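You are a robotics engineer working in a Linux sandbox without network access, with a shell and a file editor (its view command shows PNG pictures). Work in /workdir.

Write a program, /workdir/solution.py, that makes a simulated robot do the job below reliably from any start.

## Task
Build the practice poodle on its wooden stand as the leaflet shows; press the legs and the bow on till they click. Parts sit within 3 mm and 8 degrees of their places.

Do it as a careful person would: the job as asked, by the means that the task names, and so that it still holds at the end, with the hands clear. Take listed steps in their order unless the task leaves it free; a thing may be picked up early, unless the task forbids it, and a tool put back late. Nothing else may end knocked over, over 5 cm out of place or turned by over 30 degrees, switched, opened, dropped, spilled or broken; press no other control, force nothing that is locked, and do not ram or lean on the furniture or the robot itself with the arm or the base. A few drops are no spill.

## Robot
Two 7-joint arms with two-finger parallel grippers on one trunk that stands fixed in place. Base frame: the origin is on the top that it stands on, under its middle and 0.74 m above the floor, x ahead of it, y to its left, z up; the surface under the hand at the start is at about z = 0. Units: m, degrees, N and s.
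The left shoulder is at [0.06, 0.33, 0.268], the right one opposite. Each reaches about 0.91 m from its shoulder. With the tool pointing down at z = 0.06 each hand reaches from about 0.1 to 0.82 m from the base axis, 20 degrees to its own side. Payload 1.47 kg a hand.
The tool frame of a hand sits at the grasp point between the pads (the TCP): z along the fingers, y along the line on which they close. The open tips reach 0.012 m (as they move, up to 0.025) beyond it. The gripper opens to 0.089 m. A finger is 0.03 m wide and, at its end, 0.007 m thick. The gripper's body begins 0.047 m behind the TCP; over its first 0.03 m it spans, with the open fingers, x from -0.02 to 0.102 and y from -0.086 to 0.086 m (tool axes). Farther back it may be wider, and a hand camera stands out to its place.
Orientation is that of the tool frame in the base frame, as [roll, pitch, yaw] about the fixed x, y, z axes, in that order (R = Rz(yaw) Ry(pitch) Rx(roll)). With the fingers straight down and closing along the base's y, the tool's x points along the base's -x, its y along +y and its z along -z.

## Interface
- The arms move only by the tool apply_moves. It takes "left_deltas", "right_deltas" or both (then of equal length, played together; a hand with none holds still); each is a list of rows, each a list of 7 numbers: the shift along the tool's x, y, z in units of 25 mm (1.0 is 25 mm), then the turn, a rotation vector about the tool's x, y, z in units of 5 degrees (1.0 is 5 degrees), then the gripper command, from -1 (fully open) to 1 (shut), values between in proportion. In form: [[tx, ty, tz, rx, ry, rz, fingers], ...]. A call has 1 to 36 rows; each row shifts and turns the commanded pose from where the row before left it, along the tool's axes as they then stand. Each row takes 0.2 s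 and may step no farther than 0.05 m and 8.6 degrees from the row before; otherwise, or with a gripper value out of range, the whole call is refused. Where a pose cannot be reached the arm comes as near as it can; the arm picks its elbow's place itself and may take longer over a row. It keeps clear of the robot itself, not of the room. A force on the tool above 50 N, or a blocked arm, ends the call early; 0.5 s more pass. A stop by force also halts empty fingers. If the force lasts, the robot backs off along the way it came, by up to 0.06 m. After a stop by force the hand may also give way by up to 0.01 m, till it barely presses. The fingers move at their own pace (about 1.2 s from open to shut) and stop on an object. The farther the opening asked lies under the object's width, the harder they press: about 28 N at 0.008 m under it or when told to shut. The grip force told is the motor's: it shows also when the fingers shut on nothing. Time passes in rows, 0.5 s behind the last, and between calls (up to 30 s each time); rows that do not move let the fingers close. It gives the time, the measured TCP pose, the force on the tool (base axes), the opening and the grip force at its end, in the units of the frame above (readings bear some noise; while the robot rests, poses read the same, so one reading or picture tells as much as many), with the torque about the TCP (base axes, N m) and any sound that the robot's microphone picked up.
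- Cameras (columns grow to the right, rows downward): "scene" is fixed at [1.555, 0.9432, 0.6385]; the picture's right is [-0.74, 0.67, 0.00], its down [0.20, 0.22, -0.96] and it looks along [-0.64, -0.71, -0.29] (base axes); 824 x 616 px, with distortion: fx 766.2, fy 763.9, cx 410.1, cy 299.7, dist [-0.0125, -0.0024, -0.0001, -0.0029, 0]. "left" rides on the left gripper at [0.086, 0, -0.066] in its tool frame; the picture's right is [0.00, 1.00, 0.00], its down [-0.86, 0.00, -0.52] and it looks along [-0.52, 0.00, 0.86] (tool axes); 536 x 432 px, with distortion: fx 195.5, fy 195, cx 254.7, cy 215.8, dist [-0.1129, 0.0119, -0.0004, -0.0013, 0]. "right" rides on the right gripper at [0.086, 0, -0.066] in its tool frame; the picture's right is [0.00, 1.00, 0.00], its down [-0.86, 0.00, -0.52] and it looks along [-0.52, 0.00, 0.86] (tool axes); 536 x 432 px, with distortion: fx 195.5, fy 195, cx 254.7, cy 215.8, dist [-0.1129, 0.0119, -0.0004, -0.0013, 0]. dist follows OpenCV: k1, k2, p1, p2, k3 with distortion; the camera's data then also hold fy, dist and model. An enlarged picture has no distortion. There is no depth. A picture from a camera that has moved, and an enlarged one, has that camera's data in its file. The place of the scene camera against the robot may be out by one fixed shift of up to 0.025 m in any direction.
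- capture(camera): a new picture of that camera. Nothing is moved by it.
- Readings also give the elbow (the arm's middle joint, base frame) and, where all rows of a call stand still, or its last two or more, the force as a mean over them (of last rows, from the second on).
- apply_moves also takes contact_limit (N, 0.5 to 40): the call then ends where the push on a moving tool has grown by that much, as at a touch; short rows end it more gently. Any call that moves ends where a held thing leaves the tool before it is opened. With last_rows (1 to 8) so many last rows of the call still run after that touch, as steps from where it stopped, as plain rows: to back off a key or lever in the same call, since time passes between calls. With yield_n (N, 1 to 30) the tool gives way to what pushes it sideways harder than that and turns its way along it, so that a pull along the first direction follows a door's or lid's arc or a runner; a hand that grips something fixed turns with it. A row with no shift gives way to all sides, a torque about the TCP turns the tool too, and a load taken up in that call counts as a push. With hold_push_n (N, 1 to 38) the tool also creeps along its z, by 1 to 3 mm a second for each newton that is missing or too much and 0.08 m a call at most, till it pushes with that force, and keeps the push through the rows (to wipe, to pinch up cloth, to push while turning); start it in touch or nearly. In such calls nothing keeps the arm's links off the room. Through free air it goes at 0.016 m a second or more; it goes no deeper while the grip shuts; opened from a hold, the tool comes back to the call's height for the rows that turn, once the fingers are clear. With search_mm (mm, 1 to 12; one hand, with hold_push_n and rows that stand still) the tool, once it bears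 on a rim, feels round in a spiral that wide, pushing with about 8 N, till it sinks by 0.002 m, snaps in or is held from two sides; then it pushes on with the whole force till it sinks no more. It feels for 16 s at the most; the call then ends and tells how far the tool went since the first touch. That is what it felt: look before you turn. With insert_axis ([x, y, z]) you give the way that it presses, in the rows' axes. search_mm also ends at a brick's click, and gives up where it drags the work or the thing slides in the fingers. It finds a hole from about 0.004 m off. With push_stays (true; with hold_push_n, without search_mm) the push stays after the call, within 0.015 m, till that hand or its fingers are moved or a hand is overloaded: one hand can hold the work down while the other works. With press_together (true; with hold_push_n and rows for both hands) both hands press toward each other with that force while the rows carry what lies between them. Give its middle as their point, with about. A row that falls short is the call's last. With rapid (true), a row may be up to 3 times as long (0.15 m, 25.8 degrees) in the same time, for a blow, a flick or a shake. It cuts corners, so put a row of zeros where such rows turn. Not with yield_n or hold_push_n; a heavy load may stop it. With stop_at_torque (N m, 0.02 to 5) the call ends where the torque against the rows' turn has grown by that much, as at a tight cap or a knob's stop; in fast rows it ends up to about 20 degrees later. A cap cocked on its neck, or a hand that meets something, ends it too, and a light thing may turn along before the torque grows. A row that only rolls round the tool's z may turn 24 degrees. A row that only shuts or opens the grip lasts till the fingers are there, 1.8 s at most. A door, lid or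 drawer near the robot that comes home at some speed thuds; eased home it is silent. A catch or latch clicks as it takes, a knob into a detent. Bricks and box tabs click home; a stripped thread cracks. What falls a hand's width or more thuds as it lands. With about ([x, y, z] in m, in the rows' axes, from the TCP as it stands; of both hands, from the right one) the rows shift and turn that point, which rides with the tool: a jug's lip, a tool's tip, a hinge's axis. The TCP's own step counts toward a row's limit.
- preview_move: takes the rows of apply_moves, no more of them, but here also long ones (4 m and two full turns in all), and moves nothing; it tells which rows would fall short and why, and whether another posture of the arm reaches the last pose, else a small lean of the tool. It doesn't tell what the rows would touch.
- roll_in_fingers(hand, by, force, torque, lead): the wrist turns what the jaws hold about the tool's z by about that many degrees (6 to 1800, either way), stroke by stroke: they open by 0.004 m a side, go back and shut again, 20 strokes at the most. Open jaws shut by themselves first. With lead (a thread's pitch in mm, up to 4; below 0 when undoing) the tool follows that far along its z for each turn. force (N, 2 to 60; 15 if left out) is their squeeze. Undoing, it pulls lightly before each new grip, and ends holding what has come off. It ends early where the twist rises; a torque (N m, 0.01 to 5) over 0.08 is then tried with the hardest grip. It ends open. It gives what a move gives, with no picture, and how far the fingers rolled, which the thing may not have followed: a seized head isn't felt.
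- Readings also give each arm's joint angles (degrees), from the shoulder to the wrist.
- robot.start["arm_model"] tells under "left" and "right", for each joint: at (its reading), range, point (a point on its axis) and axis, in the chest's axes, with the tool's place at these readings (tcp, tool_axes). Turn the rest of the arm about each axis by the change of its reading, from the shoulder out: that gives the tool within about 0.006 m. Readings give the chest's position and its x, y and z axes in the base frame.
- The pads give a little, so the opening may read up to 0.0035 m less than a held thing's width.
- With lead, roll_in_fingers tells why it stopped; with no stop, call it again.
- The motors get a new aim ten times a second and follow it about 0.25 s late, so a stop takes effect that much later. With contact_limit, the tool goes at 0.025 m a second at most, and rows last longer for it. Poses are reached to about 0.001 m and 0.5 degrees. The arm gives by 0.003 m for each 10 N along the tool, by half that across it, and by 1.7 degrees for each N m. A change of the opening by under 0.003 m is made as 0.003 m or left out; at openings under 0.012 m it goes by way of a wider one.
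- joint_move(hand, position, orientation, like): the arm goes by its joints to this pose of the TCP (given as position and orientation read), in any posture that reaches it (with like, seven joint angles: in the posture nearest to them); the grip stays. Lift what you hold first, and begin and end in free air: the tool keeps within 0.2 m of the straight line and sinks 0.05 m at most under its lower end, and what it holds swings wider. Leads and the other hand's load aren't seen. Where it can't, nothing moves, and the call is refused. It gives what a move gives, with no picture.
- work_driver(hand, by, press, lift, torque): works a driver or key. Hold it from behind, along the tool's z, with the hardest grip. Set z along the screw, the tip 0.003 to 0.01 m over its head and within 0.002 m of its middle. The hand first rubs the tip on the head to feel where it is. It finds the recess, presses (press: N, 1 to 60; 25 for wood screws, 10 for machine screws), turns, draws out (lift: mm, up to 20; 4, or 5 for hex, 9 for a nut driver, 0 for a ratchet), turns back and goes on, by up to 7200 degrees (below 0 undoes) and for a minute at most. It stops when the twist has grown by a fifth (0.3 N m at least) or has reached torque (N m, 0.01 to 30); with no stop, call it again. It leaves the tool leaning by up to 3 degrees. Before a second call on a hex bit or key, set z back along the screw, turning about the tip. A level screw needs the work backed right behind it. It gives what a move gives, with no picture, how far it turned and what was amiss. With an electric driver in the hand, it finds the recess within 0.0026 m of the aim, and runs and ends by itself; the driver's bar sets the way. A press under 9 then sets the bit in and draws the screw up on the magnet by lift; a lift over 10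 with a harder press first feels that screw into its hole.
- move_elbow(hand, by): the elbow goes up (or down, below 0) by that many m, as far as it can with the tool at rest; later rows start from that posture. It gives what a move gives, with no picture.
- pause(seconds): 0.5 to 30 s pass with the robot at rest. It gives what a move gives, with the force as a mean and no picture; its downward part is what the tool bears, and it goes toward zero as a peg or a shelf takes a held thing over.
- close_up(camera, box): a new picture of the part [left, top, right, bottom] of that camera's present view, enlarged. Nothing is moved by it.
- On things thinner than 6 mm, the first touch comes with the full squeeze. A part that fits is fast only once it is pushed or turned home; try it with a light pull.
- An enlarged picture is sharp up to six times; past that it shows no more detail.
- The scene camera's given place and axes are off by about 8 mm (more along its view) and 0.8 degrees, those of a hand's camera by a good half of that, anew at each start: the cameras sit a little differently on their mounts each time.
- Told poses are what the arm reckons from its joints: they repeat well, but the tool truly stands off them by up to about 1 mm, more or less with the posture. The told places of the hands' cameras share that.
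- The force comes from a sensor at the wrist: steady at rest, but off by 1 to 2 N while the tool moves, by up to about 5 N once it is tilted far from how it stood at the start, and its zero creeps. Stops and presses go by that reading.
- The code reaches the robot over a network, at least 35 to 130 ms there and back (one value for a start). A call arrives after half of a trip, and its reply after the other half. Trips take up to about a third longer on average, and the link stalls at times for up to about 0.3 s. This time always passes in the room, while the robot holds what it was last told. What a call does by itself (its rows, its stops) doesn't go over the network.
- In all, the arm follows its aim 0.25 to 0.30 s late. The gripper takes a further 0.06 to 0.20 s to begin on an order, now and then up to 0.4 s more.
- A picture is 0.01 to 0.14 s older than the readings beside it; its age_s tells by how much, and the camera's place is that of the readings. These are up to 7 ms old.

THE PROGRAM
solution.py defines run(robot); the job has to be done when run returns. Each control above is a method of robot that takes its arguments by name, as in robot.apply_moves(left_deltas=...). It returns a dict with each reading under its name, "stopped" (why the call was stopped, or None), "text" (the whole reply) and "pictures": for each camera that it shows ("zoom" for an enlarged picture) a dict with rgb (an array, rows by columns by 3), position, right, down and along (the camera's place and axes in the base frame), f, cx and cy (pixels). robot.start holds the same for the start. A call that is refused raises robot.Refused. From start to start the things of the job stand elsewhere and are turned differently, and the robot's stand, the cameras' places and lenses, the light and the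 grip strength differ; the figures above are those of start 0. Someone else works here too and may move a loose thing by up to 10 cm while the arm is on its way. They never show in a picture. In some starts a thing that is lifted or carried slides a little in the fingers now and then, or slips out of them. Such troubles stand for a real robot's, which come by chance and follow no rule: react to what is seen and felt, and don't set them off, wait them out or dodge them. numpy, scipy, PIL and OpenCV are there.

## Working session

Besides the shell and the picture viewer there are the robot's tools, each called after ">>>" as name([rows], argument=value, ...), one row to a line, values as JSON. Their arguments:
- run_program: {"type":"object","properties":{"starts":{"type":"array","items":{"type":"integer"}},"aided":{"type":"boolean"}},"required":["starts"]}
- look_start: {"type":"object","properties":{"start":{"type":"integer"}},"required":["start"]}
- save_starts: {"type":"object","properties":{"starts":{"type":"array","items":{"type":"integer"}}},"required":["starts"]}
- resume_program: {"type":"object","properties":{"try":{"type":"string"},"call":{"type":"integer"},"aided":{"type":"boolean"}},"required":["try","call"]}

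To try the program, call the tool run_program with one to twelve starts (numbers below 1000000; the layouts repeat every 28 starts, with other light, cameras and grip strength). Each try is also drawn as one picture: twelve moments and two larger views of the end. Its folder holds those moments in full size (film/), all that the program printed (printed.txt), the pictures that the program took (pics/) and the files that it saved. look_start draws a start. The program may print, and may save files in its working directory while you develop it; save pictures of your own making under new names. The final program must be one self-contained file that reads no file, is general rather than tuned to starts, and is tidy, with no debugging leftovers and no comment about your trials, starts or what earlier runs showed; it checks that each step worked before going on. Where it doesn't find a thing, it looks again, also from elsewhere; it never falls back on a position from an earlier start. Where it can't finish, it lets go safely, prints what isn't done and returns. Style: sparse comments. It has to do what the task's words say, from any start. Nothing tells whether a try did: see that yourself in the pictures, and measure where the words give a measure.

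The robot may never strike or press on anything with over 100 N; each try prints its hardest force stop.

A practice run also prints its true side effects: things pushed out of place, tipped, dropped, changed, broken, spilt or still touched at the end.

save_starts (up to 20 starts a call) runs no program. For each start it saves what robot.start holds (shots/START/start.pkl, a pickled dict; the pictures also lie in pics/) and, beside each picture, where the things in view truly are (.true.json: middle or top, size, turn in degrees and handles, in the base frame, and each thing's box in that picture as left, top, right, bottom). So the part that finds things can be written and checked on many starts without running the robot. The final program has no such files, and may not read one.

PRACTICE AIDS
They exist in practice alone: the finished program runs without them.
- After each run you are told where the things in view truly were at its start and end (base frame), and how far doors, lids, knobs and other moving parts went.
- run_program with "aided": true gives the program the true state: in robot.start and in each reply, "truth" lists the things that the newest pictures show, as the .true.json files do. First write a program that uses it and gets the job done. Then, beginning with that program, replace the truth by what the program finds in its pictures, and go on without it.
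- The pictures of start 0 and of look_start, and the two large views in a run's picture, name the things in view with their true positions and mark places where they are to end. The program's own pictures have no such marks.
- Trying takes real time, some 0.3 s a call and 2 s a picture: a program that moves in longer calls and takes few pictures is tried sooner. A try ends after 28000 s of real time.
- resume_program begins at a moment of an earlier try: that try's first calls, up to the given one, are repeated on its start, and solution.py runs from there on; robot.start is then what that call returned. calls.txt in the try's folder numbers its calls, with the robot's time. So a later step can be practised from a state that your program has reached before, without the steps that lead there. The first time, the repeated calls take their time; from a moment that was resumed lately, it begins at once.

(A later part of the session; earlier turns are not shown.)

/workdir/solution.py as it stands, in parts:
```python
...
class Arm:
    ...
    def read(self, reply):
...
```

```bash
cd /workdir && sed -n 520,1060p solution.py
```

```text
    weighted = [max(fit.score, 0.05) ** 3 * a for a, fit in zip(across, fits)]
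    middle = np.linalg.solve(sum(weighted), sum(a @ view.eye for a, view in zip(weighted, views)))
    misses = np.array([np.linalg.norm(a @ (middle - fit.middle)) for a, fit in zip(across, fits)])
    scores = [fit.score + 0.4 * view.details(fit) for view, fit in zip(views, fits)] - 0.03 * misses / grain
    return replace(thing, p=thing.p + middle - thing.middle, score=float(np.maximum(scores, 0).mean()))


def fit_pose(views, guess, floor):
    """The pose of a part near the guess, however it lies."""
    kind = guess.kind
    grain = float(np.clip(kind.size / 30, 0.6, 2))

    def climb(best, free, cell, steps):
        best = triangulate(views, best, 6 * cell, cell)
        for step in steps:
            for _ in range(4):
                axes = best.R.T[:2 if kind.round else 3] if free else UP[None]
                tried = best_of(triangulate(views, best.turned(step * a), 4 * cell, cell) for a in (*axes, *-axes))
                if tried.score <= best.score:
                    break
                best = tried
        return best

    def search(turns, free, most):
        starts = [triangulate(views, guess.turned(rotvec(R @ guess.R.T)).lowered(floor), 30, 2 * grain) for R in turns]
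        rough = best_of(climb(start, free, grain, (10, 5)) for start in sorted(starts, key=lambda t: -t.score)[:most])
        return replace(climb(rough, free, min(grain, 0.8), (3, 1.5)), score=rough.score)

    spins = [0] if kind.round else range(0, 360, 30)
    resting = search([turn("z", spin) @ kind.rest for spin in spins], False, 4)
    lies = [turn("z", side) @ turn("y", tilt) for tilt in np.linspace(0, 180, 9)[:5 if kind.reversible else 9]
            for side in np.linspace(0, 360, int(16 * np.sin(np.radians(tilt))) + 1, endpoint=False)]
    tumbled = search([lie @ turn("z", spin) for lie in lies for spin in spins], True, 10)
    if resting.score > tumbled.score - 0.04 and abs(resting.points[:, 2].min() - floor) < 3:
        return resting.lowered(floor)
    return min(tumbled.twins(), key=lambda twin: twin.tilt)


def table_white(view, centre):
    """The colour in which this camera shows the bare table."""
    grid = np.linspace(-200, 200, 60)
    uv = np.rint(view.pixel(centre + np.array(list(product(grid, grid, [0]))))).astype(int)
    uv = uv[((uv >= 0) & (uv < view.rgb.shape[1::-1])).all(1)]
    samples = blur(view.rgb, 1.0)[uv[:, 1], uv[:, 0]].astype(float)
    light = samples.sum(1)
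    return np.median(samples[light >= np.percentile(light, 65)], axis=0)


@dataclass
class Tray:
    centre: np.ndarray
    axes: np.ndarray
    half: np.ndarray

    def inset(self, p):
        """How far p lies inside the tray's edge."""
        return (self.half - np.abs((p - self.centre) @ self.axes)[..., :2]).min(-1)

    @property
    def corners(self):
        return self.centre + np.array([(*(self.half * s), 0) for s in product((-1, 1), (-1, 1))]) @ self.axes.T


def find_trays(view, centre, reach, grain):
    half = int(reach / grain)
    mask = np.uint8(view.patch("tray", at_height(centre, TRAY_RIM - 1), half, grain) > 0.5)
    mask = cv2.morphologyEx(mask, cv2.MORPH_CLOSE, np.ones((3, 3)))
    solid = np.zeros_like(mask)
    cv2.drawContours(solid, cv2.findContours(mask, cv2.RETR_EXTERNAL, cv2.CHAIN_APPROX_SIMPLE)[0], -1, 1, -1)
    disc = cv2.getStructuringElement(cv2.MORPH_ELLIPSE, (int(25 / grain) * 2 + 1,) * 2)
    trays = []
    for outline in cv2.findContours(cv2.morphologyEx(solid, cv2.MORPH_OPEN, disc), cv2.RETR_EXTERNAL,
                                    cv2.CHAIN_APPROX_NONE)[0]:
        middle, size, yaw = cv2.minAreaRect(outline)
        if 200 < min(size) * grain and max(size) * grain < 380:
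            yaw = (yaw + 90 * (size[0] < size[1]) + 90) % 180 - 90
            edge = at_height(centre, 0) + np.c_[outline[:, 0] - half, np.zeros(len(outline))] * grain

            def tray(x):
                return Tray(at_height(x, 0), turn("z", x[2]), x[3:])

            guess = np.r_[centre[:2] + (np.array(middle) - half) * grain, yaw, np.sort(size)[::-1] * grain / 2]
            trays.append(tray(least_squares(lambda x: tray(x).inset(edge), guess, loss="cauchy", f_scale=3).x))
    return trays


# ---------------------------------------------------------------- moving

OPEN = 89.0


def fingertip(opening):
    """How far the fingertips reach beyond the TCP at this opening."""
    return float(np.sqrt(55 ** 2 - (opening / 2 - 9) ** 2)) - 30


def heading_of(R):
    return bearing(R[:, 1]) + 90


class Arm:
    def __init__(self, robot, side):
        start = robot.start
        self.robot, self.side = robot, side
        self.model = start["arm_model"][side]
        self.chest, self.chest_axes = np.array(start["chest position"]) * 1000, np.array(start["chest axes"]).T
        self.shoulder = self.chest + self.chest_axes @ self.model["point"][0] * 1000
        self.station = at_height(self.shoulder + [420, 0, 0], 420), tool_axes(0, 10)
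        self.heard, self.obstacles, self.neighbour = "", np.zeros((0, 3)), np.zeros((0, 3))
        self.read(start)
        self.aim, self.opening, self.width_gripped = (self.p, self.R), OPEN, OPEN
        self.mount, self.white = np.zeros(6), np.full(3, 200.0)
        picture = start["pictures"][side]
        self.lens = {key: picture[key] for key in ("f", "fy", "cx", "cy", "dist")}
        self.frame = np.array(picture["rgb"].shape[1::-1], float)
        view = View(picture, self.mount, self.white)
        self.camera, self.camera_axes = self.R.T @ (view.eye - self.p), self.R.T @ view.axes

    def read(self, reply):
        def reading(name):
            return np.array(reply[f"{self.side}_{name}"], float)

        self.p, self.width = reading("position") * 1000, float(reading("width")) * 1000
        self.R = Rotation.from_euler("xyz", reading("orientation"), degrees=True).as_matrix()
        self.force, self.joints, self.stopped = reading("force"), reading("joint angles"), reply["stopped"]
        self.gripping = reading("grasp_force") > 2.5 and self.width > 2.5
        self.heard += str(reply.get("heard") or "")

    def forward(self, joints):
        R, t, axes, points = self.chest_axes, self.chest, [], []
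        for axis, point, angle in zip(self.model["axis"], np.array(self.model["point"]) * 1000,
                                      joints - self.model["at"]):
            axes.append(R @ axis)
            points.append(R @ point + t)
            R = R @ rotation(np.array(axis) * angle)
            t = points[-1] - R @ point
        return R @ self.model["tcp"] * 1000 + t, R @ np.array(self.model["tool_axes"]).T, np.array(axes), points

    def links(self, joints):
        """Points along the upper arm, forearm, wrist, camera's bracket, foot and elbow's housing."""
        tcp, R, axes, points = self.forward(joints)
        shoulder, top, end = points[0], points[2], points[5]
        elbow = end + axes[4] * (axes[4] @ (points[3] - end))
        wrist, palm = tcp - 260 * R[:, 2], tcp - 50 * R[:, 2]
        housing = (top + elbow) / 2 + 85 * unit(np.cross(end - top, top - shoulder))
        return np.linspace([shoulder, elbow, wrist, palm, shoulder, elbow],
                           [top, end, palm, tcp + R @ self.camera, at_height(shoulder, 0), housing], 12, axis=1)

    def elbow_room(self, joints):
        """How far the forearm keeps from the obstacles."""
        return cdist(self.links(joints)[1], self.obstacles).min(initial=200) - 75

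    def is_free(self, joints):
        """Whether the arm keeps off the table, the wall, its own shoulder, the other arm and the obstacles."""
        links = self.links(joints)
        _, y, z = np.min(self.forward(joints)[3], axis=0)
        return (z > 110 and y > -abs(self.shoulder[1]) - 110 and np.linalg.norm(links[1, -1] - self.shoulder) > 125
                and cdist(np.vstack(links), self.neighbour).min(initial=200) > 150 and self.elbow_room(joints) > 15)

    def posture(self, p, R):
        """Joint angles that reach the pose with the elbow up and room to spare, or None.

        Where the right upper arm leans back, it is tucked inward, away from the wall and what hangs there.
        """
        low, high = np.array(self.model["range"], float).T + np.outer([1, -1], [5, 5, 5, 3, 5, 5, 12])
        low[[1, 3, 5]] = -55 if self.side == "right" else -80, 30, 12
        joints = np.array([self.azimuth(p) * self.model["axis"][0][2], 10, 0, 90, 0, 80, 0], float)
        for _ in range(60):
            tcp, axes_now, axes, points = self.forward(joints)
            tuck = np.clip((5 - joints[1]) / 20, 0, 1) * (self.side == "right")
            swivel = np.array([-tuck, 0, 1 - tuck, 0, 0, 0, 0])
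            angles = np.r_[300 * rotvec(R @ axes_now.T), 20 * (20 * tuck - swivel @ joints)]
            error = np.r_[p - tcp, np.radians(angles)]
            if np.linalg.norm(error) < 0.5:
                return joints if self.is_free(joints) else None
            J = np.vstack([np.cross(axes, tcp - points).T, 300 * axes.T, 20 * swivel])
            step = np.degrees(np.linalg.solve(J.T @ J + 10 * np.eye(7), J.T @ error))
            joints = np.clip(wrap(joints + step * min(1, 20 / np.abs(step).max())), low, high)
        return None

    def reaches(self, R, *places):
        return all(self.posture(p, R) is not None for p in places)

    def azimuth(self, p):
        return bearing(p - self.shoulder)

    def axes_along(self, p, line):
        """Fingers down at p, with the camera toward the easier end of a line of this bearing."""
        return tool_axes(self.azimuth(p) + (line - self.azimuth(p) + 90) % 180 - 90)

    def way_out(self, p, R):
        """The line on which the hand comes to p and leaves: straight up, but slanting away from a foot close by."""
        away = min((at_height(p - self.shoulder * [1, side, 1], 0) for side in (1, -1)), key=np.linalg.norm)
        along = toward(heading_of(R))
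        return UP + 0.6 * (along @ unit(away)) * along if np.linalg.norm(away) < 135 else UP

    def row(self, shift=(0, 0, 0), twist=(0, 0, 0)):
        return [float(v) for v in (*np.divide(shift, 25), *np.divide(twist, 5), 1 - 2 * self.opening / OPEN)]

    def rows(self, p, R, step, ease):
        p0, R0 = self.aim
        twist = rotvec(R0.T @ R)
        count = int(np.ceil(max(np.linalg.norm(p - p0) / step, np.linalg.norm(twist) / 8, 0.1)))
        shares = np.r_[0.3, 0.65, np.ones(count - 1), 0.6, 0.25] if ease and count > 1 else np.ones(count)
        rows = []
        for t in np.cumsum(shares) / shares.sum():
            here, axes = self.aim
            self.aim = p0 + t * (p - p0), R0 @ rotation(t * twist)
            rows.append(self.row(axes.T @ (self.aim[0] - here), rotvec(axes.T @ self.aim[1])))
        return rows

    def call(self, name, **arguments):
        try:
            return getattr(self.robot, name)(**arguments)
        except self.robot.Refused as refusal:
            raise Failed(f"{name} was refused: {refusal}") from refusal

    def play(self, rows, **options):
        """True if all rows ran."""
        for first in range(0, len(rows), 36):
            self.read(self.call("apply_moves", **{f"{self.side}_deltas": rows[first:first + 36]}, **options))
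            if self.stopped:
                self.aim = self.p, self.R
                return False
        return True

    def move(self, *way, step=40):
        """Moves through free air along positions or (position, axes) pairs."""
        rows = []
        for stop in way:
            p, R = stop if isinstance(stop, tuple) else (stop, self.aim[1])
            rows += self.rows(p, R, step, ease=True)
        self.play(rows)
        self.check_arrival()

    def feel(self, p, step, limit):
        """Moves toward p till something is touched; True if nothing was."""
        return self.play(self.rows(p, self.aim[1], step, ease=False), contact_limit=limit)

    def search(self):
        """Feels round for the hole under the held part, pushing straight down."""
        self.play([self.row()] * 3, hold_push_n=9, search_mm=6, insert_axis=(-self.R[2]).tolist())
        self.aim = self.p, self.R
        self.feel(self.p - 4 * UP, 1, 2)

    def press(self, forces):
        """Pushes straight down on what the hand touches, with each force in turn, till it clicks or gives way.

        The arm bends under the load, also sideways, so the aim is led to where no push to the side is left.
        """
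        def tip():
            return self.p + self.R[:, 2] * fingertip(self.width)

        tcp, _, axes, points = self.forward(self.joints)
        levers = np.cross(axes, tcp - points) / 1000
        give = 1.8 * levers.T @ levers + 0.15 * np.outer(UP, UP)
        (start, R), zero, touch = self.aim, self.force - UP, tip()
        for force in forces:
            step = 0.7 * at_height(touch - tip(), 0) + give @ (self.force - zero - force * UP)
            ran = self.play(self.rows(self.aim[0] + step / max(np.linalg.norm(step) / 8, 1), R, 2.5, ease=False))
            if not ran or "snap" in self.heard or tip()[2] < touch[2] - 5:
                break
        self.play(self.rows(start + tip() - touch, R, 8, ease=False))

    def swing(self, p, R):
        """Goes by the joints into the plain posture for the pose, in stages if it can't be done in one."""
        joints = self.posture(p, R)
        if joints is None:
            raise Failed(f"out of the {self.side} arm's reach")
        try:
            self.joint_move(p, R, joints)
        except Failed:
            self.pass_through(np.linspace(self.joints, joints, 5)[1:-1])
            self.joint_move(p, R, joints)
        self.check_arrival()

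    def pass_through(self, postures):
        for joints in np.array(postures, float):
            self.joint_move(*self.forward(joints)[:2], joints)
            self.check_arrival()

    def unwind(self):
        """Stands the upper arm upright before turning it, so that the elbow doesn't sweep along the wall."""
        first, *_, last = self.joints
        upright = first, 0, self.azimuth(self.p) * self.model["axis"][0][2] - first, 95, 0, 90, last
        self.pass_through([upright, (15, 8, 0, 85, 0, 77, 0)])

    def joint_move(self, p, R, joints):
        roll, yaw = np.arctan2(R[2, 1], R[2, 2]), np.arctan2(R[1, 0], R[0, 0])
        if abs(R[2, 0]) > 1 - 1e-9:
            roll, yaw = 0.0, np.arctan2(-R[0, 1], R[1, 1])
        orientation = np.degrees([roll, -np.arcsin(np.clip(R[2, 0], -1, 1)), yaw])
        self.read(self.call("joint_move", hand=self.side, position=(p / 1000).tolist(),
                            orientation=orientation.tolist(), like=joints.tolist()))
        self.aim = p, R

    def check_arrival(self):
        if self.stopped or np.linalg.norm(self.p - self.aim[0]) > 6:
            self.aim = self.p, self.R
            raise Failed(self.stopped or f"the {self.side} arm fell short")

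    def grip(self, opening):
        self.opening = float(np.clip(opening, 0, OPEN))
        self.play([self.row()])
        self.width_gripped = self.width

    @property
    def holding(self):
        """Whether the fingers still have the part by the place where they took it."""
        return self.gripping and self.width > 0.75 * self.width_gripped

    def pixels(self, points, p, R):
        """Where the points show in the camera's plain picture, with the tool in this pose."""
        eye = self.camera + self.camera_axes @ self.mount[:3]
        q = ((points - p) @ R - eye) @ self.camera_axes @ rotation(self.mount[3:])
        flat = q[..., :2] / np.maximum(q[..., 2:], 1.0)
        r2 = np.minimum((flat ** 2).sum(-1, keepdims=True), 4.0)
        flat *= 1 + self.lens["dist"][0] * r2 + self.lens["dist"][1] * r2 ** 2
        return np.clip(flat * [self.lens["f"], self.lens["fy"]] + [self.lens["cx"], self.lens["cy"]], 0, self.frame)

    def would_see(self, spot, p, R):
        """Whether the spot is in the camera's view from this pose, and not behind the gripper's body."""
        x, _, z = R.T @ (spot - p) - self.camera
        return self.pixels(spot, p, R)[1] > 25 and bearing((z, -x)) < 65

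    def look(self, target=None, radius=0.0, tall=0.4):
        """An enlarged picture of all within radius of the target (times tall, up and down), or the whole view."""
        low, high = np.zeros(2), self.frame
        if target is not None:
            uv = self.pixels(target + radius * circles([(1, 0), (0.7, tall), (0.7, -tall)]), self.p, self.R)
            size = self.frame * max((np.ptp(uv, axis=0) / self.frame).max(), 1 / 6)
            low = np.clip((uv.min(0) + uv.max(0) - size) / 2, 0, self.frame - size)
            high = np.minimum(low + size, self.frame)
        reply = self.call("close_up", camera=self.side, box=[*low.tolist(), *high.tolist()])
        return View(reply["pictures"]["zoom"], self.mount, self.white)


# ---------------------------------------------------------------- planning

SLACK = 9.0


def hand_boxes(opening):
    """One half of the hand as boxes in the tool frame, each given by its low and its high corner."""
    gap, tip, knuckle = opening / 2, fingertip(opening), 54 + 0.39 * opening
    return np.array([[(-15, gap, tip - 41), (15, gap + 6.5, tip)],
                     [(-8, gap, tip - 41), (8, gap + 13.5, tip - 9)],
                     [(-12, gap + 4, -70), (12, (gap + 15 + knuckle) / 2, tip - 44)],
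                     [(-12, gap + 15, -70), (12, knuckle, -31 - 0.3 * opening)],
                     [(-27, 0, -90), (27, 53, -47)],
                     [(78, 0, -95), (108, 15, -62)],
                     [(-57, 0, -290), (45, 50, -85)]], float)


def clearance(points, p, R, boxes):
    """The distance, up to 25, from the points to the boxes of a tool in this pose."""
    q = (points - p) @ R
    q[:, 1] = np.abs(q[:, 1])
    q = q[((q > boxes[:, 0].min(0) - 25) & (q < boxes[:, 1].max(0) + 25)).all(1)]
    outside = np.maximum(np.maximum(boxes[:, :1] - q, q - boxes[:, 1:]), 0)
    return float(np.sqrt((outside ** 2).sum(2).min(initial=25 ** 2)))


def lowest(p, R, boxes):
    slope = np.stack([R[..., 2, 0], -abs(R[..., 2, 1]), R[..., 2, 2]], axis=-1)
    return p[..., 2] + (boxes * slope[..., None, None, :]).min(-2).sum(-1).min(-1)


@dataclass
class Hold:
    """A part's pose in the tool frame. Only an exact hold is good for putting the part on the poodle."""
    kind: Kind
    p: np.ndarray
    R: np.ndarray
    width: float
    cost: float
    exact: bool

    def thing(self, p, R):
        return Thing(self.kind, p + R @ self.p, R @ self.R)

    def tool(self, thing):
        """The tool's pose at which the held part lies like the thing."""
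        axes = thing.R @ self.R.T
        return thing.p - axes @ self.p, axes

    @cached_property
    def points(self):
        return self.p + self.kind.points @ self.R.T

    @cached_property
    def boxes(self):
        points = np.c_[self.points[:, 0], np.abs(self.points[:, 1]), self.points[:, 2]]
        return np.vstack([hand_boxes(self.width), [[points.min(0), points.max(0)]]])


@lru_cache(maxsize=None)
def holds(kind):
    """All the ways to hold this kind of part."""
    x, ways = 0, [(tool_axes(0), kind.width, True)]
    if kind.name == "body":
        x, ways = 8, [(tool_axes(180), kind.width, True), (tool_axes(0), kind.width, False)]
    if kind.name == "head":
        ways = [(tool_axes(heading), kind.width, heading % 90 == 0) for heading in range(0, 360, 30)]
    if kind.name == "bow":
        ways = [(tool_axes(0, 90) @ turn("z", roll), 19 if roll % 180 else kind.width, roll == 0)
                for roll in range(0, 360, 90)]
    grips = [(x, height, *way) for way, height in product(ways, kind.grips)]
    grips += [(x, height, tool_axes(heading), width, False)
              for (x, height, width), heading in product(kind.spare, [0] if kind.round else range(0, 360, 30))]
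    found = []
    for (x, height, axes, width, exact), lean, offset, depth in product(
            grips, range(-180, 180, 12), (0, -6, 6, -10, 10), (6, 4.5, 3, 1, -2)):
        R = axes @ turn("y", lean)
        p = [x, 0, height] - R @ [offset, 0, fingertip(width) - depth]
        cost = abs(lean) / 6 + abs(offset) / 4 + (6 - depth) / 2 + min(abs(height - kind.grips[0]) / 2, 5)
        exact = exact and depth >= 3 and (0 if kind.name == "body" else -36) <= lean <= 36
        found.append(Hold(kind, -R.T @ p, R.T, width, cost + 5 * max(3 - depth, 0) ** 2, exact))
    return sorted(found, key=lambda hold: hold.cost)


def best_pose(arm, hold, things, room, floor, most=np.inf):
    """The cheapest of the things' poses for the arm to come down to with this hold, and its cost."""
    if not things or most <= 0:
        return None, most
    boxes, best, options = hand_boxes(hold.width + SLACK), None, []
    every = Thing(hold.kind, np.array([thing.p for thing in things]), np.array([thing.R for thing in things]))
    places, turns = hold.tool(every)
    spare = lowest(places, turns, np.vstack([boxes, hand_boxes(hold.width)])) - floor(every.middle)
    for k in np.flatnonzero((turns[:, 2, 2] < 0.1) & (spare > 1.2)):
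        p, R = places[k], turns[k]
        twist = abs(wrap(heading_of(R) - arm.azimuth(p)))
        options.append((twist / 50 + max(twist - 120, 0) / 10 + 10 * abs(R[2, 1]), p, R, things[k]))
    for cost, p, R, thing in sorted(options, key=lambda option: option[0]):
        if cost >= most:
            break
        gap, out = 25, arm.way_out(p, R)
        for rise in (0, 15, 35, 60):
            gap = min(gap, clearance(room, p + rise * out, R, boxes)) if gap > 0.5 else 0
        cost += max(8 - gap, 0) / 2 + 3 * max(4 - gap, 0)
        joints = arm.posture(p, R) if gap > 0.5 and cost < most else None
        if joints is not None and arm.reaches(R, p + (hold.kind.height / 2 + 55) * UP):
            cost += max(joints[3] - 148, 0) / 3 + 8 * (not arm.reaches(R, p + (hold.kind.height / 2 + 100) * UP))
            if cost < most:
                most, best = cost, thing
    return best, most


def plan_move(thing, choices, room, floor):
    """The best arm and hold that take the thing to a goal, with that goal and its rank; None if there is none.

    Each choice is an arm, what it costs to use it, and lists of goals by rank; rank 0 needs an exact hold.
    """
    plan, most, twins = None, np.inf, thing.twins()
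    for hold, (arm, handicap, ranks) in product(holds(thing.kind), choices):
        costs = {rank: hold.cost + handicap + 60 * rank for rank in range(not hold.exact, len(ranks)) if ranks[rank]}
        twin, first = best_pose(arm, hold, twins, room, floor, most - min(costs.values())) if costs else (None, 0)
        if twin and clearance(hold.points, 0, np.eye(3), hand_boxes(hold.width + SLACK)) > 1:
            p, R = hold.tool(twin)
            hold = replace(hold, p=R.T @ (thing.p - p), R=R.T @ thing.R)
            for rank, cost in costs.items():
                goal, second = best_pose(arm, hold, ranks[rank], room, floor, most - cost - first)
                if goal:
                    plan, most = (arm, hold, goal, rank), cost + first + second
    return plan


# ---------------------------------------------------------------- the bench

class Bench:
    """What is known of the table, and the ways of getting about on it and looking at it."""

    def __init__(self, robot):
        self.arms = {side: Arm(robot, side) for side in ("left", "right")}
        for arm, other in permutations(self.arms.values()):
            arm.neighbour = np.vstack(other.links(other.posture(*other.station)))
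        self.stand, self.trays, self.loose = None, {}, []
        self.hold, self.busy, self.done = None, None, 0

    def seat(self, step, stand=None):
        stand = stand or self.stand
        return Thing(step.kind, stand.point(*step.seat), stand.R)

    def floor(self, points, inset=0):
        """The height of the table, tray or stand under the points."""
        in_tray = np.any([tray.inset(points) > inset for tray in self.trays.values()], axis=0)
        on_stand = (np.abs((points - self.stand.p) @ self.stand.R)[..., :2] + inset < (100, 60)).all(-1)
        return np.maximum(18.0 * on_stand, TRAY_FLOOR * in_tray)

    def layout(self):
        """The point between the trays, and axes with x pointing away from the leaflet."""
        left, right = self.trays["left"].centre, self.trays["right"].centre
        return (left + right) / 2, turn("z", bearing(left - right) - 90)

    def parts(self):
        return self.loose + [self.seat(step) for step in STEPS[:self.done]]

    def room(self, without=None):
        """Points on all that the hands must keep clear of."""
        clouds = [thing.points for thing in (self.stand, *self.parts()) if thing is not without]
        clouds += [circles(ARM_BASE, *arm.shoulder[:2]) for arm in self.arms.values()]
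        for side, tray in self.trays.items():
            clouds += [tray.centre + circles([(4, z)], x, y) @ tray.axes.T for x, y, z in TRAY_PEGS[side]]
        edge = np.linspace(-1, 1, 120)
        outline = np.array([*product(edge, (-1, 1)), *product((-1, 1), edge)])
        for tray, inset in product(self.trays.values(), (0, 4)):
            clouds.append(tray.centre + np.c_[outline * (tray.half - inset), np.full(480, TRAY_RIM)] @ tray.axes.T)
        middle, axes = self.layout()
        leaflet = [(-185 - 0.7 * z, y, z) for y in range(-240, 241, 12) for z in range(0, 265, 12)]
        return np.vstack([*clouds, middle + leaflet @ axes.T])

    def boxes(self, arm):
        return self.hold.boxes if self.hold else hand_boxes(arm.width)

    def leeway(self, arm, room, poses):
        boxes = self.boxes(arm)
        return min(min(clearance(room, p, R, boxes), lowest(p, R, boxes) - TRAY_RIM) for p, R in poses)

    def travel(self, arm, p, R, detour=True):
        """Goes up, swings across by the joints, clear of everything, and comes down to the pose."""
        def raised(place, axes, joints, z):
            for height in np.arange(z, place[2] + 5, -20):
                higher = arm.posture(at_height(place, height), axes)
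                if higher is not None:
                    return at_height(place, height), higher
            return place, joints

        room, goal, best = self.room(), arm.posture(p, R), (0, None, None)
        if goal is None:
            raise Failed(f"out of the {arm.side} arm's reach")
        low = 400 if arm.R[:, 2] @ R[:, 2] < 0.5 else p[2] if self.hold else min(p[2], arm.p[2])
        for z in np.arange(low, max(low, 440) + 1, 20):
            (start, first), (end, last) = raised(*arm.aim, arm.joints, z), raised(p, R, goal, z)
            way = np.linspace(first, last, 25)
            gap = min(self.leeway(arm, room, [arm.forward(between)[:2] for between in way]), *map(arm.elbow_room, way))
            best = max(best, (gap, start, end), key=lambda option: option[0])
            if gap >= 20:
                break
        gap, start, end = best
        if gap < 5:
            if not detour:
```

```bash
cd /workdir && sed -n 1060,1340p solution.py
```

```text
            if not detour:
                raise Failed(f"no free way for the {arm.side} arm")
            self.travel(arm, *arm.station, detour=False)
            return self.travel(arm, p, R, detour=False)
        if start[2] > arm.aim[0][2]:
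            arm.move(start, step=25)
        arm.swing(end, R)
        if end[2] > p[2]:
            arm.move(p)

    def hover(self, arm, p, R, spot):
        """Brings the camera over the spot, at a height from which the tool can go level to above p."""
        def in_sight(place):
            hidden = self.hold and off_line(self.hold.points, arm.camera, R.T @ (spot - place)) < 12
            blocked = len(taller) and off_line(taller, place + R @ arm.camera, spot) < 8
            return arm.would_see(spot, place, R) and not hidden and not blocked

        room, over = self.room(), at_height(spot - R @ arm.camera - p, 0)
        taller = np.array([point for part in self.parts() if cdist(part.points, [spot]).min() > 25
                           for point in part.points if point[2] > spot[2]])
        offsets = [(-back, aside, 0) for back in range(0, 141, 10) for aside in range(-120, 121, 40)]
        offsets.sort(key=lambda offset: np.hypot(offset[0], 1.5 * offset[1]))
        for shift in *(over + offsets @ turn("z", heading_of(R)).T), np.zeros(3):
            line = np.linspace(p + shift, p, 6)
            while self.leeway(arm, room, [(q, R) for q in line]) < 20:
                line += 10 * UP
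            if (in_sight(line[0]) or not shift.any()) and arm.reaches(R, line[0], line[-1]):
                return self.travel(arm, line[0], R)
        return self.travel(arm, p, R)

    def park(self):
        if self.busy:
            self.travel(self.busy, *self.busy.station, detour=False)
        self.busy = None

    def use(self, side):
        if self.busy is not self.arms[side]:
            self.park()
        self.busy = self.arms[side]
        return self.busy

    def nearer(self, p):
        return min(self.arms, key=lambda side: apart(p, self.arms[side].shoulder))

    def find_stand(self, view):
        centre, facing = (self.stand.p, self.stand.yaw) if self.stand else (np.array([480.0, 0, 0]), 100)
        shape = STAND[:1] + [piece for step in STEPS[:self.done] for piece in shifted(step.kind.shape, *step.seat)]
        for found in view.scan(Thing(KINDS["stand"], np.zeros(3)), centre, 250, 4, range(0, 180, 10), 2):
            ways = sorted((found, found.turned(180 * UP)), key=lambda way: abs(wrap(way.yaw - facing)))
            first, second = (view.match_yaw(view.match(way, 30, 2.0, shape), 0.7, 1.2, shape) for way in ways)
            stand = second if second.score > first.score + 0.05 else first
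            if found.score > (0.25 if self.done else 0.45) and found.score + stand.score > 0.75:
                if not self.done or apart(stand.p, centre) > 3 or abs(wrap(stand.yaw - facing)) > 2:
                    self.stand = stand
                return True
        return False

    def find_stand_again(self, arm):
        if not self.find_stand(self.look_over(arm, self.stand.p)):
            self.travel(arm, *arm.station)
            if not any(self.find_stand(either.look(self.stand.p, 260)) for either in self.arms.values()):
                raise Failed("the stand was not found")

    def track_stand(self, arm):
        """Follows small shifts of the stand, as long as the body doesn't hide it."""
        if all(step.kind.name != "body" for step in STEPS[:self.done]):
            view = arm.look(self.stand.p, 140)
            seen = view.match_yaw(view.match(self.stand, 15, 2.0, STAND[:1]), 0.7, 1.2, STAND[:1])
            if seen.score > 0.5:
                self.stand = seen

    def calibrate(self, arm):
        """Finds how the hand's camera sits on its mount, from the stand's pins seen from several sides."""
        views, azimuth = [], arm.azimuth(self.stand.p)
        for heading, lean, back, z in ((0, 0, 86, 190), (-110, 0, 0, 130), (0, 0, 0, 130), (110, 0, 0, 130),
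                                       (60, -20, 0, 110)):
            arm.swing(at_height(self.stand.p - back * toward(azimuth + heading), z), tool_axes(azimuth + heading, lean))
            views.append(arm.look(self.stand.point(0, 0, 30), 80))

        def misses(x):
            tops = x[6:].reshape(4, 3)
            errors = [[10 * (tops[:, 2].mean() - 38)]]
            for view, k, uv in sights:
                view.remount(x[:6])
                errors.append((view.pixel(tops[k]) - uv) / view.f * np.linalg.norm(view.eye - tops[k]))
            return np.concatenate(errors)

        stand, mount = self.stand, arm.mount
        for reach in (12, 4):
            sights = []
            for view in views:
                view.remount(mount)
                pins = view.match(stand, 1.5 * reach, 0.8, STAND[1:])
                for k, (x, y) in enumerate(LEG_PLACES):
                    seen = view.match(view.match(pins, reach, 0.4, pin(4, 18, 38, x, y)), 1, 0.2, pin(4, 28, 38, x, y))
                    if seen.score > 0.3 and view.shows(seen.point(x, y, 38), 15):
                        sights.append((view, k, view.pixel(seen.point(x, y, 38))))
            guess = np.concatenate([mount] + [stand.point(x, y, 38) for x, y in LEG_PLACES])
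            fit = least_squares(misses, guess, loss="soft_l1", f_scale=0.3)
            mount, tops = fit.x[:6], fit.x[6:].reshape(4, 3)
            stand = replace(stand, p=at_height(tops.mean(0), 0), R=turn("z", bearing([1, -1, 1, -1] @ tops)))
        if len(sights) < 16 or np.percentile(np.abs(fit.fun), 90) > 0.6:
            return False
        arm.mount, self.stand = mount, stand
        return True

    def get_ready(self, arm):
        for ahead, inward in ((0, 0), (60, 0.3), (-20, 0.45), (60, 0)):
            arm.swing(at_height(arm.shoulder * [1, 1 - inward, 1] + [420 + ahead, 0, 0], 420), tool_axes(0, 10))
            view = arm.look()
            view.white = arm.white = table_white(view, np.array([420.0, 0.3 * arm.shoulder[1], 0]))
            if self.find_stand(view) and self.calibrate(arm):
                view.remount(arm.mount)
                for tray in find_trays(view, self.stand.p, 600, 3):
                    if (tray.centre - self.stand.p)[1] * arm.shoulder[1] > 0:
                        self.trays[arm.side] = tray
                        return arm.swing(*arm.station)
        raise Failed("the stand or a tray was not found")

    def look_over(self, arm, centre, radius=230):
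        azimuth, nearest = arm.azimuth(centre), 320
        if arm.side == "right":
            azimuth, nearest = max(azimuth, -5), 490
        eye = at_height(arm.shoulder + toward(azimuth) * np.clip(apart(centre, arm.shoulder), nearest, 560), 500)
        R = tool_axes(azimuth, 10)
        self.travel(arm, eye - R @ arm.camera, R)
        return arm.look(at_height(centre, 0), radius)

    def missing(self, kind):
        return sum(step.kind is kind for step in STEPS[self.done:]) - sum(thing.kind is kind for thing in self.loose)

    def is_new(self, thing, view=None):
        """False for a part that is known already, and for a print on the leaflet."""
        middle, axes = self.layout()
        x, y, _ = (thing.middle - middle) @ axes
        return (x > -215 or abs(y) > 260) and not any(
            view.hides(part, thing.middle) if view else np.linalg.norm(thing.middle - part.middle) < 16
            for part in self.parts())

    def recognise(self, view, thing):
        """The resting part, if the picture shows it there."""
        kind = thing.kind
        thing = view.match(thing.lowered(self.floor(thing.middle)), 5, kind.grain)
        sharp = view.match(thing, 2, 0.7, kind.mark).score if kind.mark else thing.score - 0.25
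        return thing if sharp > 0.25 and thing.score > 0.35 and thing.score + sharp > 0.85 else None

    def take_stock(self, arm, first=False):
        """Looks over the arm's tray, forgets the parts that have gone and notes those that have turned up."""
        tray = self.trays[arm.side]
        centre = tray.centre + tray.axes[:, 1] * (30 if arm.side == "left" else 0)
        view = self.look_over(arm, centre)
        for tray in find_trays(view, tray.centre, 300, 1.5):
            if first or apart(tray.centre, self.trays[arm.side].centre) > 5:
                self.trays[arm.side] = tray
        for thing in [thing for thing in self.loose if view.shows(thing.middle, 20)]:
            seen = view.match(thing, 6, thing.kind.grain)
            if seen.score < 0.3 or apart(seen.p, thing.p) > 4:
                self.loose.remove(thing)
        kinds = [kind for kind in KINDS.values() if kind.side == arm.side and self.missing(kind) > 0]
        for kind in sorted(kinds, key=lambda k: k.mark is None):
            model = Thing(kind, np.zeros(3), kind.rest).lowered(TRAY_FLOOR)
            for guess in view.scan(model, centre, 250, kind.grain, (0,) if kind.round else range(0, 360, 15)):
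                thing = self.missing(kind) > 0 and self.is_new(guess, view) and self.recognise(view, guess)
                self.note(thing if first or not thing else self.inspect(arm, thing))

    def note(self, thing):
        if thing:
            self.loose.append(thing)

    def hunt(self, kind, last):
        """Looks all over the table for a part that may have fallen or rolled."""
        own, other = (self.trays[side].centre for side in sorted(self.trays, key=lambda side: side != kind.side))
        lies = [kind.rest, turn("y", 45), turn("y", 92), turn("y", 135)]
        if not kind.round:
            lies = [np.eye(3)] + [turn(axis, tilt) for axis in "xy" for tilt in (-90, -45, 45, 90)]
        tried = []
        for centre in last, own, *(self.stand.point(0, y, 0) for y in (90, -90)), 1.3 * own - 0.3 * other, other:
            view, guesses = self.look_over(self.use(self.nearer(centre)), centre, 260), []
            for R in lies:
                model = Thing(kind, np.zeros(3), R).lowered(TRAY_FLOOR)
                yaws = (0,) if kind.round and R is kind.rest else range(0, 360, 20)
                guesses += view.scan(model, centre, 280, 1.4 * kind.grain, yaws, 8)
            fresh = [guess for guess in guesses if guess.score > 0.38 and self.is_new(guess, view)
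                     and all(apart(guess.middle, p) > 20 for p in tried)]
            for guess in distinct(fresh, 3):
                tried.append(guess.middle)
                self.note(self.inspect(self.use(self.nearer(guess.middle)), guess))
                if self.missing(kind) <= 0:
                    return

    def look_around(self, arm, thing, margin=25):
        """Pictures of the thing from above and from three sides, as far as the hand gets there."""
        views, room, azimuth = [], self.room(), arm.azimuth(thing.middle)
        arm.grip(OPEN)
        for heading, backs in ((-110, (130, 70)), (0, (130, 70)), (0, (0,)), (110, (130, 70))):
            for rise, back, lean in product((70, 115, 175), backs, (0, 24, -24)):
                R = tool_axes(azimuth + heading, lean)
                p = at_height(thing.middle + back * toward(azimuth + heading) - R @ arm.camera,
                              thing.points[:, 2].min() + thing.kind.height + rise)
                if arm.would_see(thing.middle, p, R) and self.leeway(arm, room, [(p, R)]) >= 20 and arm.reaches(R, p):
                    self.travel(arm, p, R)
                    views.append(arm.look(thing.middle, thing.kind.size + margin, tall=0.8))
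                    break
        return views

    def inspect(self, arm, guess):
        """The loose part near the guess, as it shows from several sides; None if it isn't there."""
        views, floor = self.look_around(arm, guess), self.floor(guess.middle)
        if len(views) < 2:
            return guess if guess.tilt < 1 and guess.score > 0.5 else None
        thing = fit_pose(views, guess, floor)
        sunk = (self.floor(thing.points, inset=6) - thing.points[:, 2]).max()
        if thing.score < 0.37 or sunk > 6 or not self.is_new(thing):
            return None
        thing = thing.righted() if thing.tilt < 7 else thing
        return thing.lowered(floor) if thing.tilt < 1 and sunk > -3 else replace(thing, p=thing.p + max(sunk, 0) * UP)

    def free_spots(self, arm, thing):
        """Roomy places to set a part down, tilted like the thing."""
        def ground_plan(points, half):
            plan = np.zeros((2 * half + 1,) * 2, np.uint8)
            plan[tuple(np.clip(np.rint((points @ axes)[:, :2] / 4).astype(int) + half, 0, 2 * half).T)] = 1
            return plan

        (middle, axes), found = self.layout(), []
        x, y = np.mgrid[-480:481:4, -480:481:4]
        spots = middle + np.dstack([x, y, 0 * x]) @ axes.T
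        free = np.uint8((ground_plan(self.room() - middle, 120) == 0) & (np.abs(x) < 160) & (np.abs(y) < 430))
        space = 4 * cv2.distanceTransform(free, cv2.DIST_L2, 5)
        reach = np.linalg.norm((spots - arm.shoulder)[..., :2], axis=2)
        bonus = 50 + 20 * (self.floor(spots) == TRAY_FLOOR) - np.abs(reach - 450) / 10
        for yaw in range(0, 360, 30):
            lie = thing.turned(yaw * UP)
            gap = cv2.erode(space, ground_plan(lie.points - lie.middle, 25))
            merit = (np.minimum(gap, 35) + bonus) * (gap > 10)
            for _ in range(6):
                spot = spots[np.unravel_index(merit.argmax(), merit.shape)]
                if merit.max() > 0:
                    found.append(replace(lie, p=lie.p + spot - lie.middle).lowered(self.floor(spot)))
                merit[np.hypot(spots[..., 0] - spot[0], spots[..., 1] - spot[1]) < 50] = 0
        return found


# ---------------------------------------------------------------- building

class Builder(Bench):
    def __init__(self, robot):
        super().__init__(robot)
        self.last = self.source = None
        self.snags, self.mishaps, self.doubts = [], [], []

    def measure(self, arm, thing):
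        kind = thing.kind
        view = arm.look(thing.middle, kind.size + 12)
        seen = view.match(thing, 8, 0.9)
        if not kind.round:
            seen = view.match_yaw(seen, 2, 0.9)
        if seen.score < 0.35:
            raise Failed(f"the {kind.name} is no longer where it was")
        if kind.mark and thing.tilt < 1:
            seen = view.match(seen, 2, 0.25, kind.mark)
            if not kind.round:
                seen = view.match_yaw(seen, 0.5, 0.3, kind.mark)
        return seen

    def confirm(self, arm, thing):
        view = arm.look(thing.middle, thing.kind.size + 15)
        here, around = (view.match(thing, reach, 0.9) for reach in (2, 12))
        if here.score < max(0.22, 0.8 * around.score):
            raise Failed(f"the {thing.kind.name} has moved")

    def pick(self, arm, thing, hold):
        kind = thing.kind
        arm.grip(hold.width + SLACK)
        p, R = hold.tool(thing)
        over = (thing.points[:, 2].max() - lowest(p, R, self.boxes(arm)) + 8) * arm.way_out(p, R)
        if self.mishaps:
            self.snags.append(p - 200 * R[:, 2])
        self.hover(arm, p + over + 30 * UP, R, thing.middle)
        self.loose.remove(thing)
        thing = self.measure(arm, thing)
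```

```bash
cd /workdir && sed -n 1340,1620p solution.py
```

```text
        thing = self.measure(arm, thing)
        p, R = hold.tool(thing)
        arm.move((at_height(p + over, arm.aim[0][2] - 10), R), p + over, step=30)
        self.confirm(arm, thing)
        if not arm.feel(p, 5, 5) and arm.p[2] > p[2] + 1.5:
            self.snags.append(arm.p + arm.R @ [0, (hold.width + SLACK) / 2 + 3, fingertip(hold.width)])
            raise Failed(f"something is in the way to the {kind.name}")
        self.confirm(arm, thing)
        arm.grip(hold.width - 10)
        if not arm.gripping or arm.width > hold.width + 4:
            raise Failed(f"the {kind.name} was not gripped")
        x, _, z = arm.R.T @ (thing.p - arm.p)
        self.hold = replace(hold, p=np.array([x, hold.p[1], z]), R=arm.R.T @ thing.R)
        self.source, self.snags = thing, []
        if over[:2].any():
            arm.move(p + over, step=10)

    def let_go(self, arm):
        """Opens the fingers and lifts them clear of the part."""
        top = self.hold.thing(arm.p, arm.R).points[:, 2].max()
        arm.grip(self.hold.width + SLACK)
        self.hold = None
        arm.move(arm.aim[0] + (top + 25 - lowest(arm.p, arm.R, self.boxes(arm)[:1])) * UP, step=25)

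    def set_down(self, arm, goal):
        p, R = self.hold.tool(goal)
        self.hover(arm, p + 40 * UP, R, p + R @ arm.camera)
        arm.move(p + 25 * UP, step=25)
        arm.feel(p - 12 * UP, 3, 3)
        self.last = goal.p
        self.let_go(arm)
        self.note(self.inspect(arm, goal))

    def goals(self, arm, step, thing):
        """Where the thing may go, by rank: on its seat, to a better place, part way back upright, or just aside.

        A part that is turned far may be let go just over the surface, as the leaning fingers touch down first.
        """
        upright = self.free_spots(arm, thing.righted())
        if thing.tilt < 1:
            return [self.seat(step).twins(), upright]
        tilts = [tilt for tilt in sorted({max(thing.tilt - by, 0) for by in (120, 104, 88, 72)})
                 if tilt < 10 or thing.kind.height < 2 * thing.kind.radius]
        partly = [[spot.raised(7) for spot in self.free_spots(arm, thing.righted(tilt))] for tilt in tilts]
        return [[], upright, *partly, self.free_spots(arm, thing)]

    def fetch(self, step):
        """Takes a part for the step in a hold that can put it on; else moves it to a better place and returns None."""
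        kind = step.kind
        self.take_stock(self.use(kind.side))
        if self.missing(kind) > 0:
            self.hunt(kind, self.last)
        things = sorted((t for t in self.loose if t.kind is kind), key=lambda t: apart(t.p, self.stand.p))
        for thing in things:
            room = np.vstack([self.room(without=thing), *self.snags])
            choices = [(arm, 5 * (side != kind.side) + 4 * self.mishaps.count(side), self.goals(arm, step, thing))
                       for side, arm in self.arms.items() if apart(thing.middle, arm.shoulder) < 830]
            plan = plan_move(thing, choices, room, self.floor)
            if plan:
                arm, hold, goal, rank = plan
                self.last = thing.p
                self.pick(self.use(arm.side), thing, hold)
                return self.set_down(arm, goal) if rank else (arm, self.stand.R.T @ goal.R)
        self.snags = []
        raise Failed(f"the {kind.name} is out of reach" if things else f"no {kind.name} was found")

    def find_peg(self, arm, step):
        """The stand's pose as judged by the step's peg."""
        view = arm.look(self.stand.point(*step.points.mean(0)), np.ptp(step.points[:, 1]) / 2 + 18)
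        seen = view.match(view.match(self.stand, 6, 0.2, step.peg), 1, 0.2, step.peg)
        return seen

    def line_up(self, arm, step, lie):
        """Brings the held part over its peg and returns its seat."""
        def seat_on(stand):
            return replace(self.seat(step, stand), R=stand.R @ lie)

        over = (step.rise + 15 + 1.3 * min(step.kind.radius, 30)) * UP
        for again in False, True, True:
            seat = seat_on(self.stand)
            p, R = self.hold.tool(seat)
            self.hover(arm, p + over + 10 * UP, R, self.stand.point(*step.points.mean(0)))
            self.track_stand(arm)
            if apart(self.seat(step).p, seat.p) > 10:
                continue
            sight = self.find_peg(arm, step)
            if sight.score > (0.22 if again and apart(sight.p, self.stand.p) < 2.5 else 0.38):
                p, R = self.hold.tool(seat_on(sight))
                arm.move((at_height(p, arm.aim[0][2]), R), p + over, step=25)
                return seat_on(best_of([sight, self.find_peg(arm, step)]))
            self.find_stand_again(arm)
        self.last = self.seat(step).p
        raise Failed(f"the place for the {step.kind.name} was not found")

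    def insert(self, arm, step, seat):
        """Lowers the part over its peg; where it lands on top instead, feels for the hole."""
        def sinks(*forces):
            for force in forces:
                if arm.gripping and arm.p[2] > p[2] + 2.5:
                    if arm.feel(at_height(arm.aim[0], p[2] - 10), 3 if rise < 25 else 5, force) and force < 8:
                        raise Failed(f"the {step.kind.name} found no seat")
            return arm.p[2] - p[2] < max(min(rise - 3.5, 9), rise - 25) or not arm.gripping

        (p, R), rise = self.hold.tool(seat), step.rise
        for ahead in (0, 5, -5):
            aim = p + ahead * np.cross(UP, R[:, 1]) + (rise + 7) * UP
            arm.move((at_height(arm.aim[0], max(arm.p[2], aim[2])), R), aim, step=12)
            if sinks(6, 12, 18) if step.clicks else sinks(6, 10):
                return
            arm.search()
            if sinks(6):
                return
        raise Failed(f"the {step.kind.name} would not go on")

    def find_skew(self, arm, seat):
        """The part as it shows from above, and how far it is turned on its peg."""
        self.hover(arm, seat.middle + 70 * UP, arm.axes_along(seat.p, seat.yaw + 90), seat.middle)
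        seen = self.measure(arm, seat)
        return seen, wrap(seen.yaw - seat.yaw)

    def straighten(self, arm, seat):
        """Turns the bow on its pin till it sits crosswise."""
        arm.grip(32)
        for _ in range(3):
            bow, skew = self.find_skew(arm, seat)
            if abs(skew) < 3:
                return
            p, R = bow.point(0, 0, 6) + fingertip(13) * UP, arm.axes_along(seat.p, seat.yaw + 90)
            arm.move((at_height(p, arm.aim[0][2]), turn("z", skew) @ R), p + 20 * UP, step=25)
            if arm.feel(p, 5, 4):
                arm.grip(8)
                arm.play(arm.rows(p, R, 1, ease=False), stop_at_torque=0.2)
                arm.grip(32)
            arm.move(p + 45 * UP, step=25)

    def press_home(self, arm, part):
        """Presses on the part with the shut fingertips till it clicks."""
        top = part.point(0, 0, 17 if part.kind.name == "bow" else part.kind.height) + fingertip(0) * UP
        arm.grip(0)
        self.travel(arm, top + 30 * UP, arm.axes_along(top, part.yaw))
        if not arm.feel(top - 4 * UP, 3, 3):
            arm.press((10, 18, 25, 31, 36, 40, 42, 42, 42))
        arm.move(top + 30 * UP)

    def fasten(self, arm, step, part):
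        """Sees to it that a part on its peg has clicked home and, if it is the bow, sits straight."""
        kind = step.kind
        for again in False, True, True, True:
            if "snap" in arm.heard:
                break
            with suppress(*TROUBLES):
                if again:
                    self.find_stand_again(arm)
                    part = self.seat(step)
                if not kind.round:
                    self.straighten(arm, part)
                self.press_home(arm, part)
        if "snap" not in arm.heard:
            self.doubts.append(f"the {kind.name} was not heard to click")
        if not kind.round and abs(self.find_skew(arm, part)[1]) > 8:
            self.doubts.append(f"the {kind.name} sits askew")

    def sits(self, arm, seat):
        view = arm.look(seat.middle, seat.kind.size + 15)
        seen = view.match(seat, 8, 0.9)
        if not seat.kind.round:
            seen = best_of([view.match_yaw(seen, 2, 0.9), view.match(seat, 8, 0.5, seat.kind.mark)])
        return seen.score > 0.28 and apart(seen.p, seat.p) < 5

    def find_on_peg(self, step):
        """Looks from several sides whether a missing part is on its peg after all; True if that finishes the step."""
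        arm, seat = self.busy, self.seat(step)
        views = self.look_around(arm, seat.raised(step.rise / 2), margin=25 + step.rise / 2)
        if len(views) < 2:
            return False
        seen = best_of(triangulate(views, seat.raised(z), 8, 0.9) for z in np.arange(0, step.rise, 6))
        if seen.score < 0.28 or apart(seen.p, seat.p) > 5 or seen.p[2] < seat.p[2] - 6:
            return False
        if seen.p[2] > seat.p[2] + 4 and not step.clicks:
            self.note(seen)
            return False
        self.done += 1
        if step.clicks:
            self.fasten(arm, step, seen)
        return True

    def mount(self, step, arm, lie):
        name, seat = step.kind.name, self.line_up(arm, step, lie)
        if not arm.holding:
            raise Failed(f"the {name} slipped in the fingers")
        self.insert(arm, step, seat)
        self.last = seat.p
        self.let_go(arm)
        if not self.sits(arm, seat) and "snap" not in arm.heard:
            raise Failed(f"the {name} is not in its place")
        self.done += 1
        if step.clicks:
            self.fasten(arm, step, seat)

    def attempt(self, step):
        for arm in self.arms.values():
            arm.obstacles = np.array([max(part.points, key=UP.dot) for part in (self.stand, *self.parts())])
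            arm.heard = ""
        if self.mishaps:
            with suppress(*TROUBLES):
                self.find_stand_again(self.busy)
        if self.missing(step.kind) > 0 and apart(self.last, self.seat(step).p) < 60 and self.find_on_peg(step):
            return
        fetched = self.fetch(step)
        if fetched:
            self.mount(step, *fetched)

    def recover(self, arm):
        """Leaves the hand empty and in the clear after something went wrong."""
        if self.hold and arm.holding:
            held = self.hold.thing(arm.p, arm.R)
            for spots in self.free_spots(arm, held.righted()), [self.source], self.free_spots(arm, held):
                with suppress(*TROUBLES):
                    goal = self.hold and arm.holding and best_pose(arm, self.hold, spots, self.room(), self.floor)[0]
                    if goal:
                        return self.set_down(arm, goal)
        if self.hold:
            self.last = arm.p
            if arm.gripping:
                arm.feel(at_height(arm.aim[0], 0), 5, 3)
            return self.let_go(arm)
        if arm.gripping:
            arm.grip(arm.width + SLACK + 6)
        if arm.reaches(arm.R, arm.p + 40 * UP):
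            arm.move(arm.aim[0] + 40 * UP, step=20)

    def set_up(self):
        for arm in self.arms.values():
            if arm.side == "right":
                arm.unwind()
            arm.swing(*arm.station)
        for arm in self.arms.values():
            self.get_ready(arm)
        for side in self.arms:
            self.take_stock(self.use(side), first=True)
        self.last = self.stand.p

    def build(self):
        tries = 0
        while self.done < len(STEPS):
            step, before = STEPS[self.done], self.done
            try:
                self.attempt(step)
            except TROUBLES as trouble:
                print(f"{step.kind.name}: {trouble}")
                self.mishaps.append(self.busy.side)
                with suppress(*TROUBLES):
                    self.recover(self.busy)
            tries += 1
            if self.done > before:
                tries, self.mishaps = 0, []
            if tries == 12:
                raise Failed(f"the {step.kind.name} could not be put on")


def run(robot):
    builder = Builder(robot)
    try:
        try:
            builder.set_up()
        except TROUBLES as trouble:
            print(f"setting up: {trouble}")
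            builder.set_up()
        builder.build()
    except TROUBLES as trouble:
        print(f"Stopped: {trouble}.")
        print("Not done:", ", ".join(step.kind.name for step in STEPS[builder.done:]))
    with suppress(*TROUBLES):
        builder.park()
    for doubt in builder.doubts:
        print(f"Unsure: {doubt}.")
```

```bash
cd /workdir && grep -n "def find_peg" -A8 src/g_build.py; python -m pyflakes solution.py 2>&1 | head; python - <<'E'
import ast,re
src=open('solution.py').read(); t=ast.parse(src)
names=set()
for n in ast.walk(t):
    if isinstance(n,(ast.FunctionDef,ast.ClassDef)): names.add(n.name)
    if isinstance(n,ast.Name) and isinstance(n.ctx,ast.Store): names.add(n.id)
    if isinstance(n,ast.alias): names.add(n.asname or n.name)
    if isinstance(n,ast.Attribute) and isinstance(n.ctx,ast.Store): names.add(n.attr)
print([n for n in names if len(re.findall(r'\b'+re.escape(n)+r'\b',src))<2])
for f in ast.walk(t):
    if isinstance(f,ast.FunctionDef):
        st={n.id for n in ast.walk(f) if isinstance(n,ast.Name) and isinstance(n.ctx,ast.Store)}|{a.arg for a in f.args.args}
        ld={n.id for n in ast.walk(f) if isinstance(n,ast.Name) and isinstance(n.ctx,ast.Load)}
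        u=st-ld-{'_','self'}
        if u: print(f.name,u)
E
```

```text
110:    def find_peg(self, arm, step):
111-        """The stand's pose as judged by the step's peg."""
112-        view = arm.look(self.stand.point(*step.points.mean(0)), np.ptp(step.points[:, 1]) / 2 + 18)
113-        seen = view.match(view.match(self.stand, 6, 0.2, step.peg), 1, 0.2, step.peg)
114-        mark(view, [seen], "peg %s" % (seen.p - self.stand.p)[:2])
115-        return seen
116-
117-    def line_up(self, arm, step, lie):
118-        """Brings the held part over its peg and returns its seat."""
python3.13: No module named pyflakes
['run']
```

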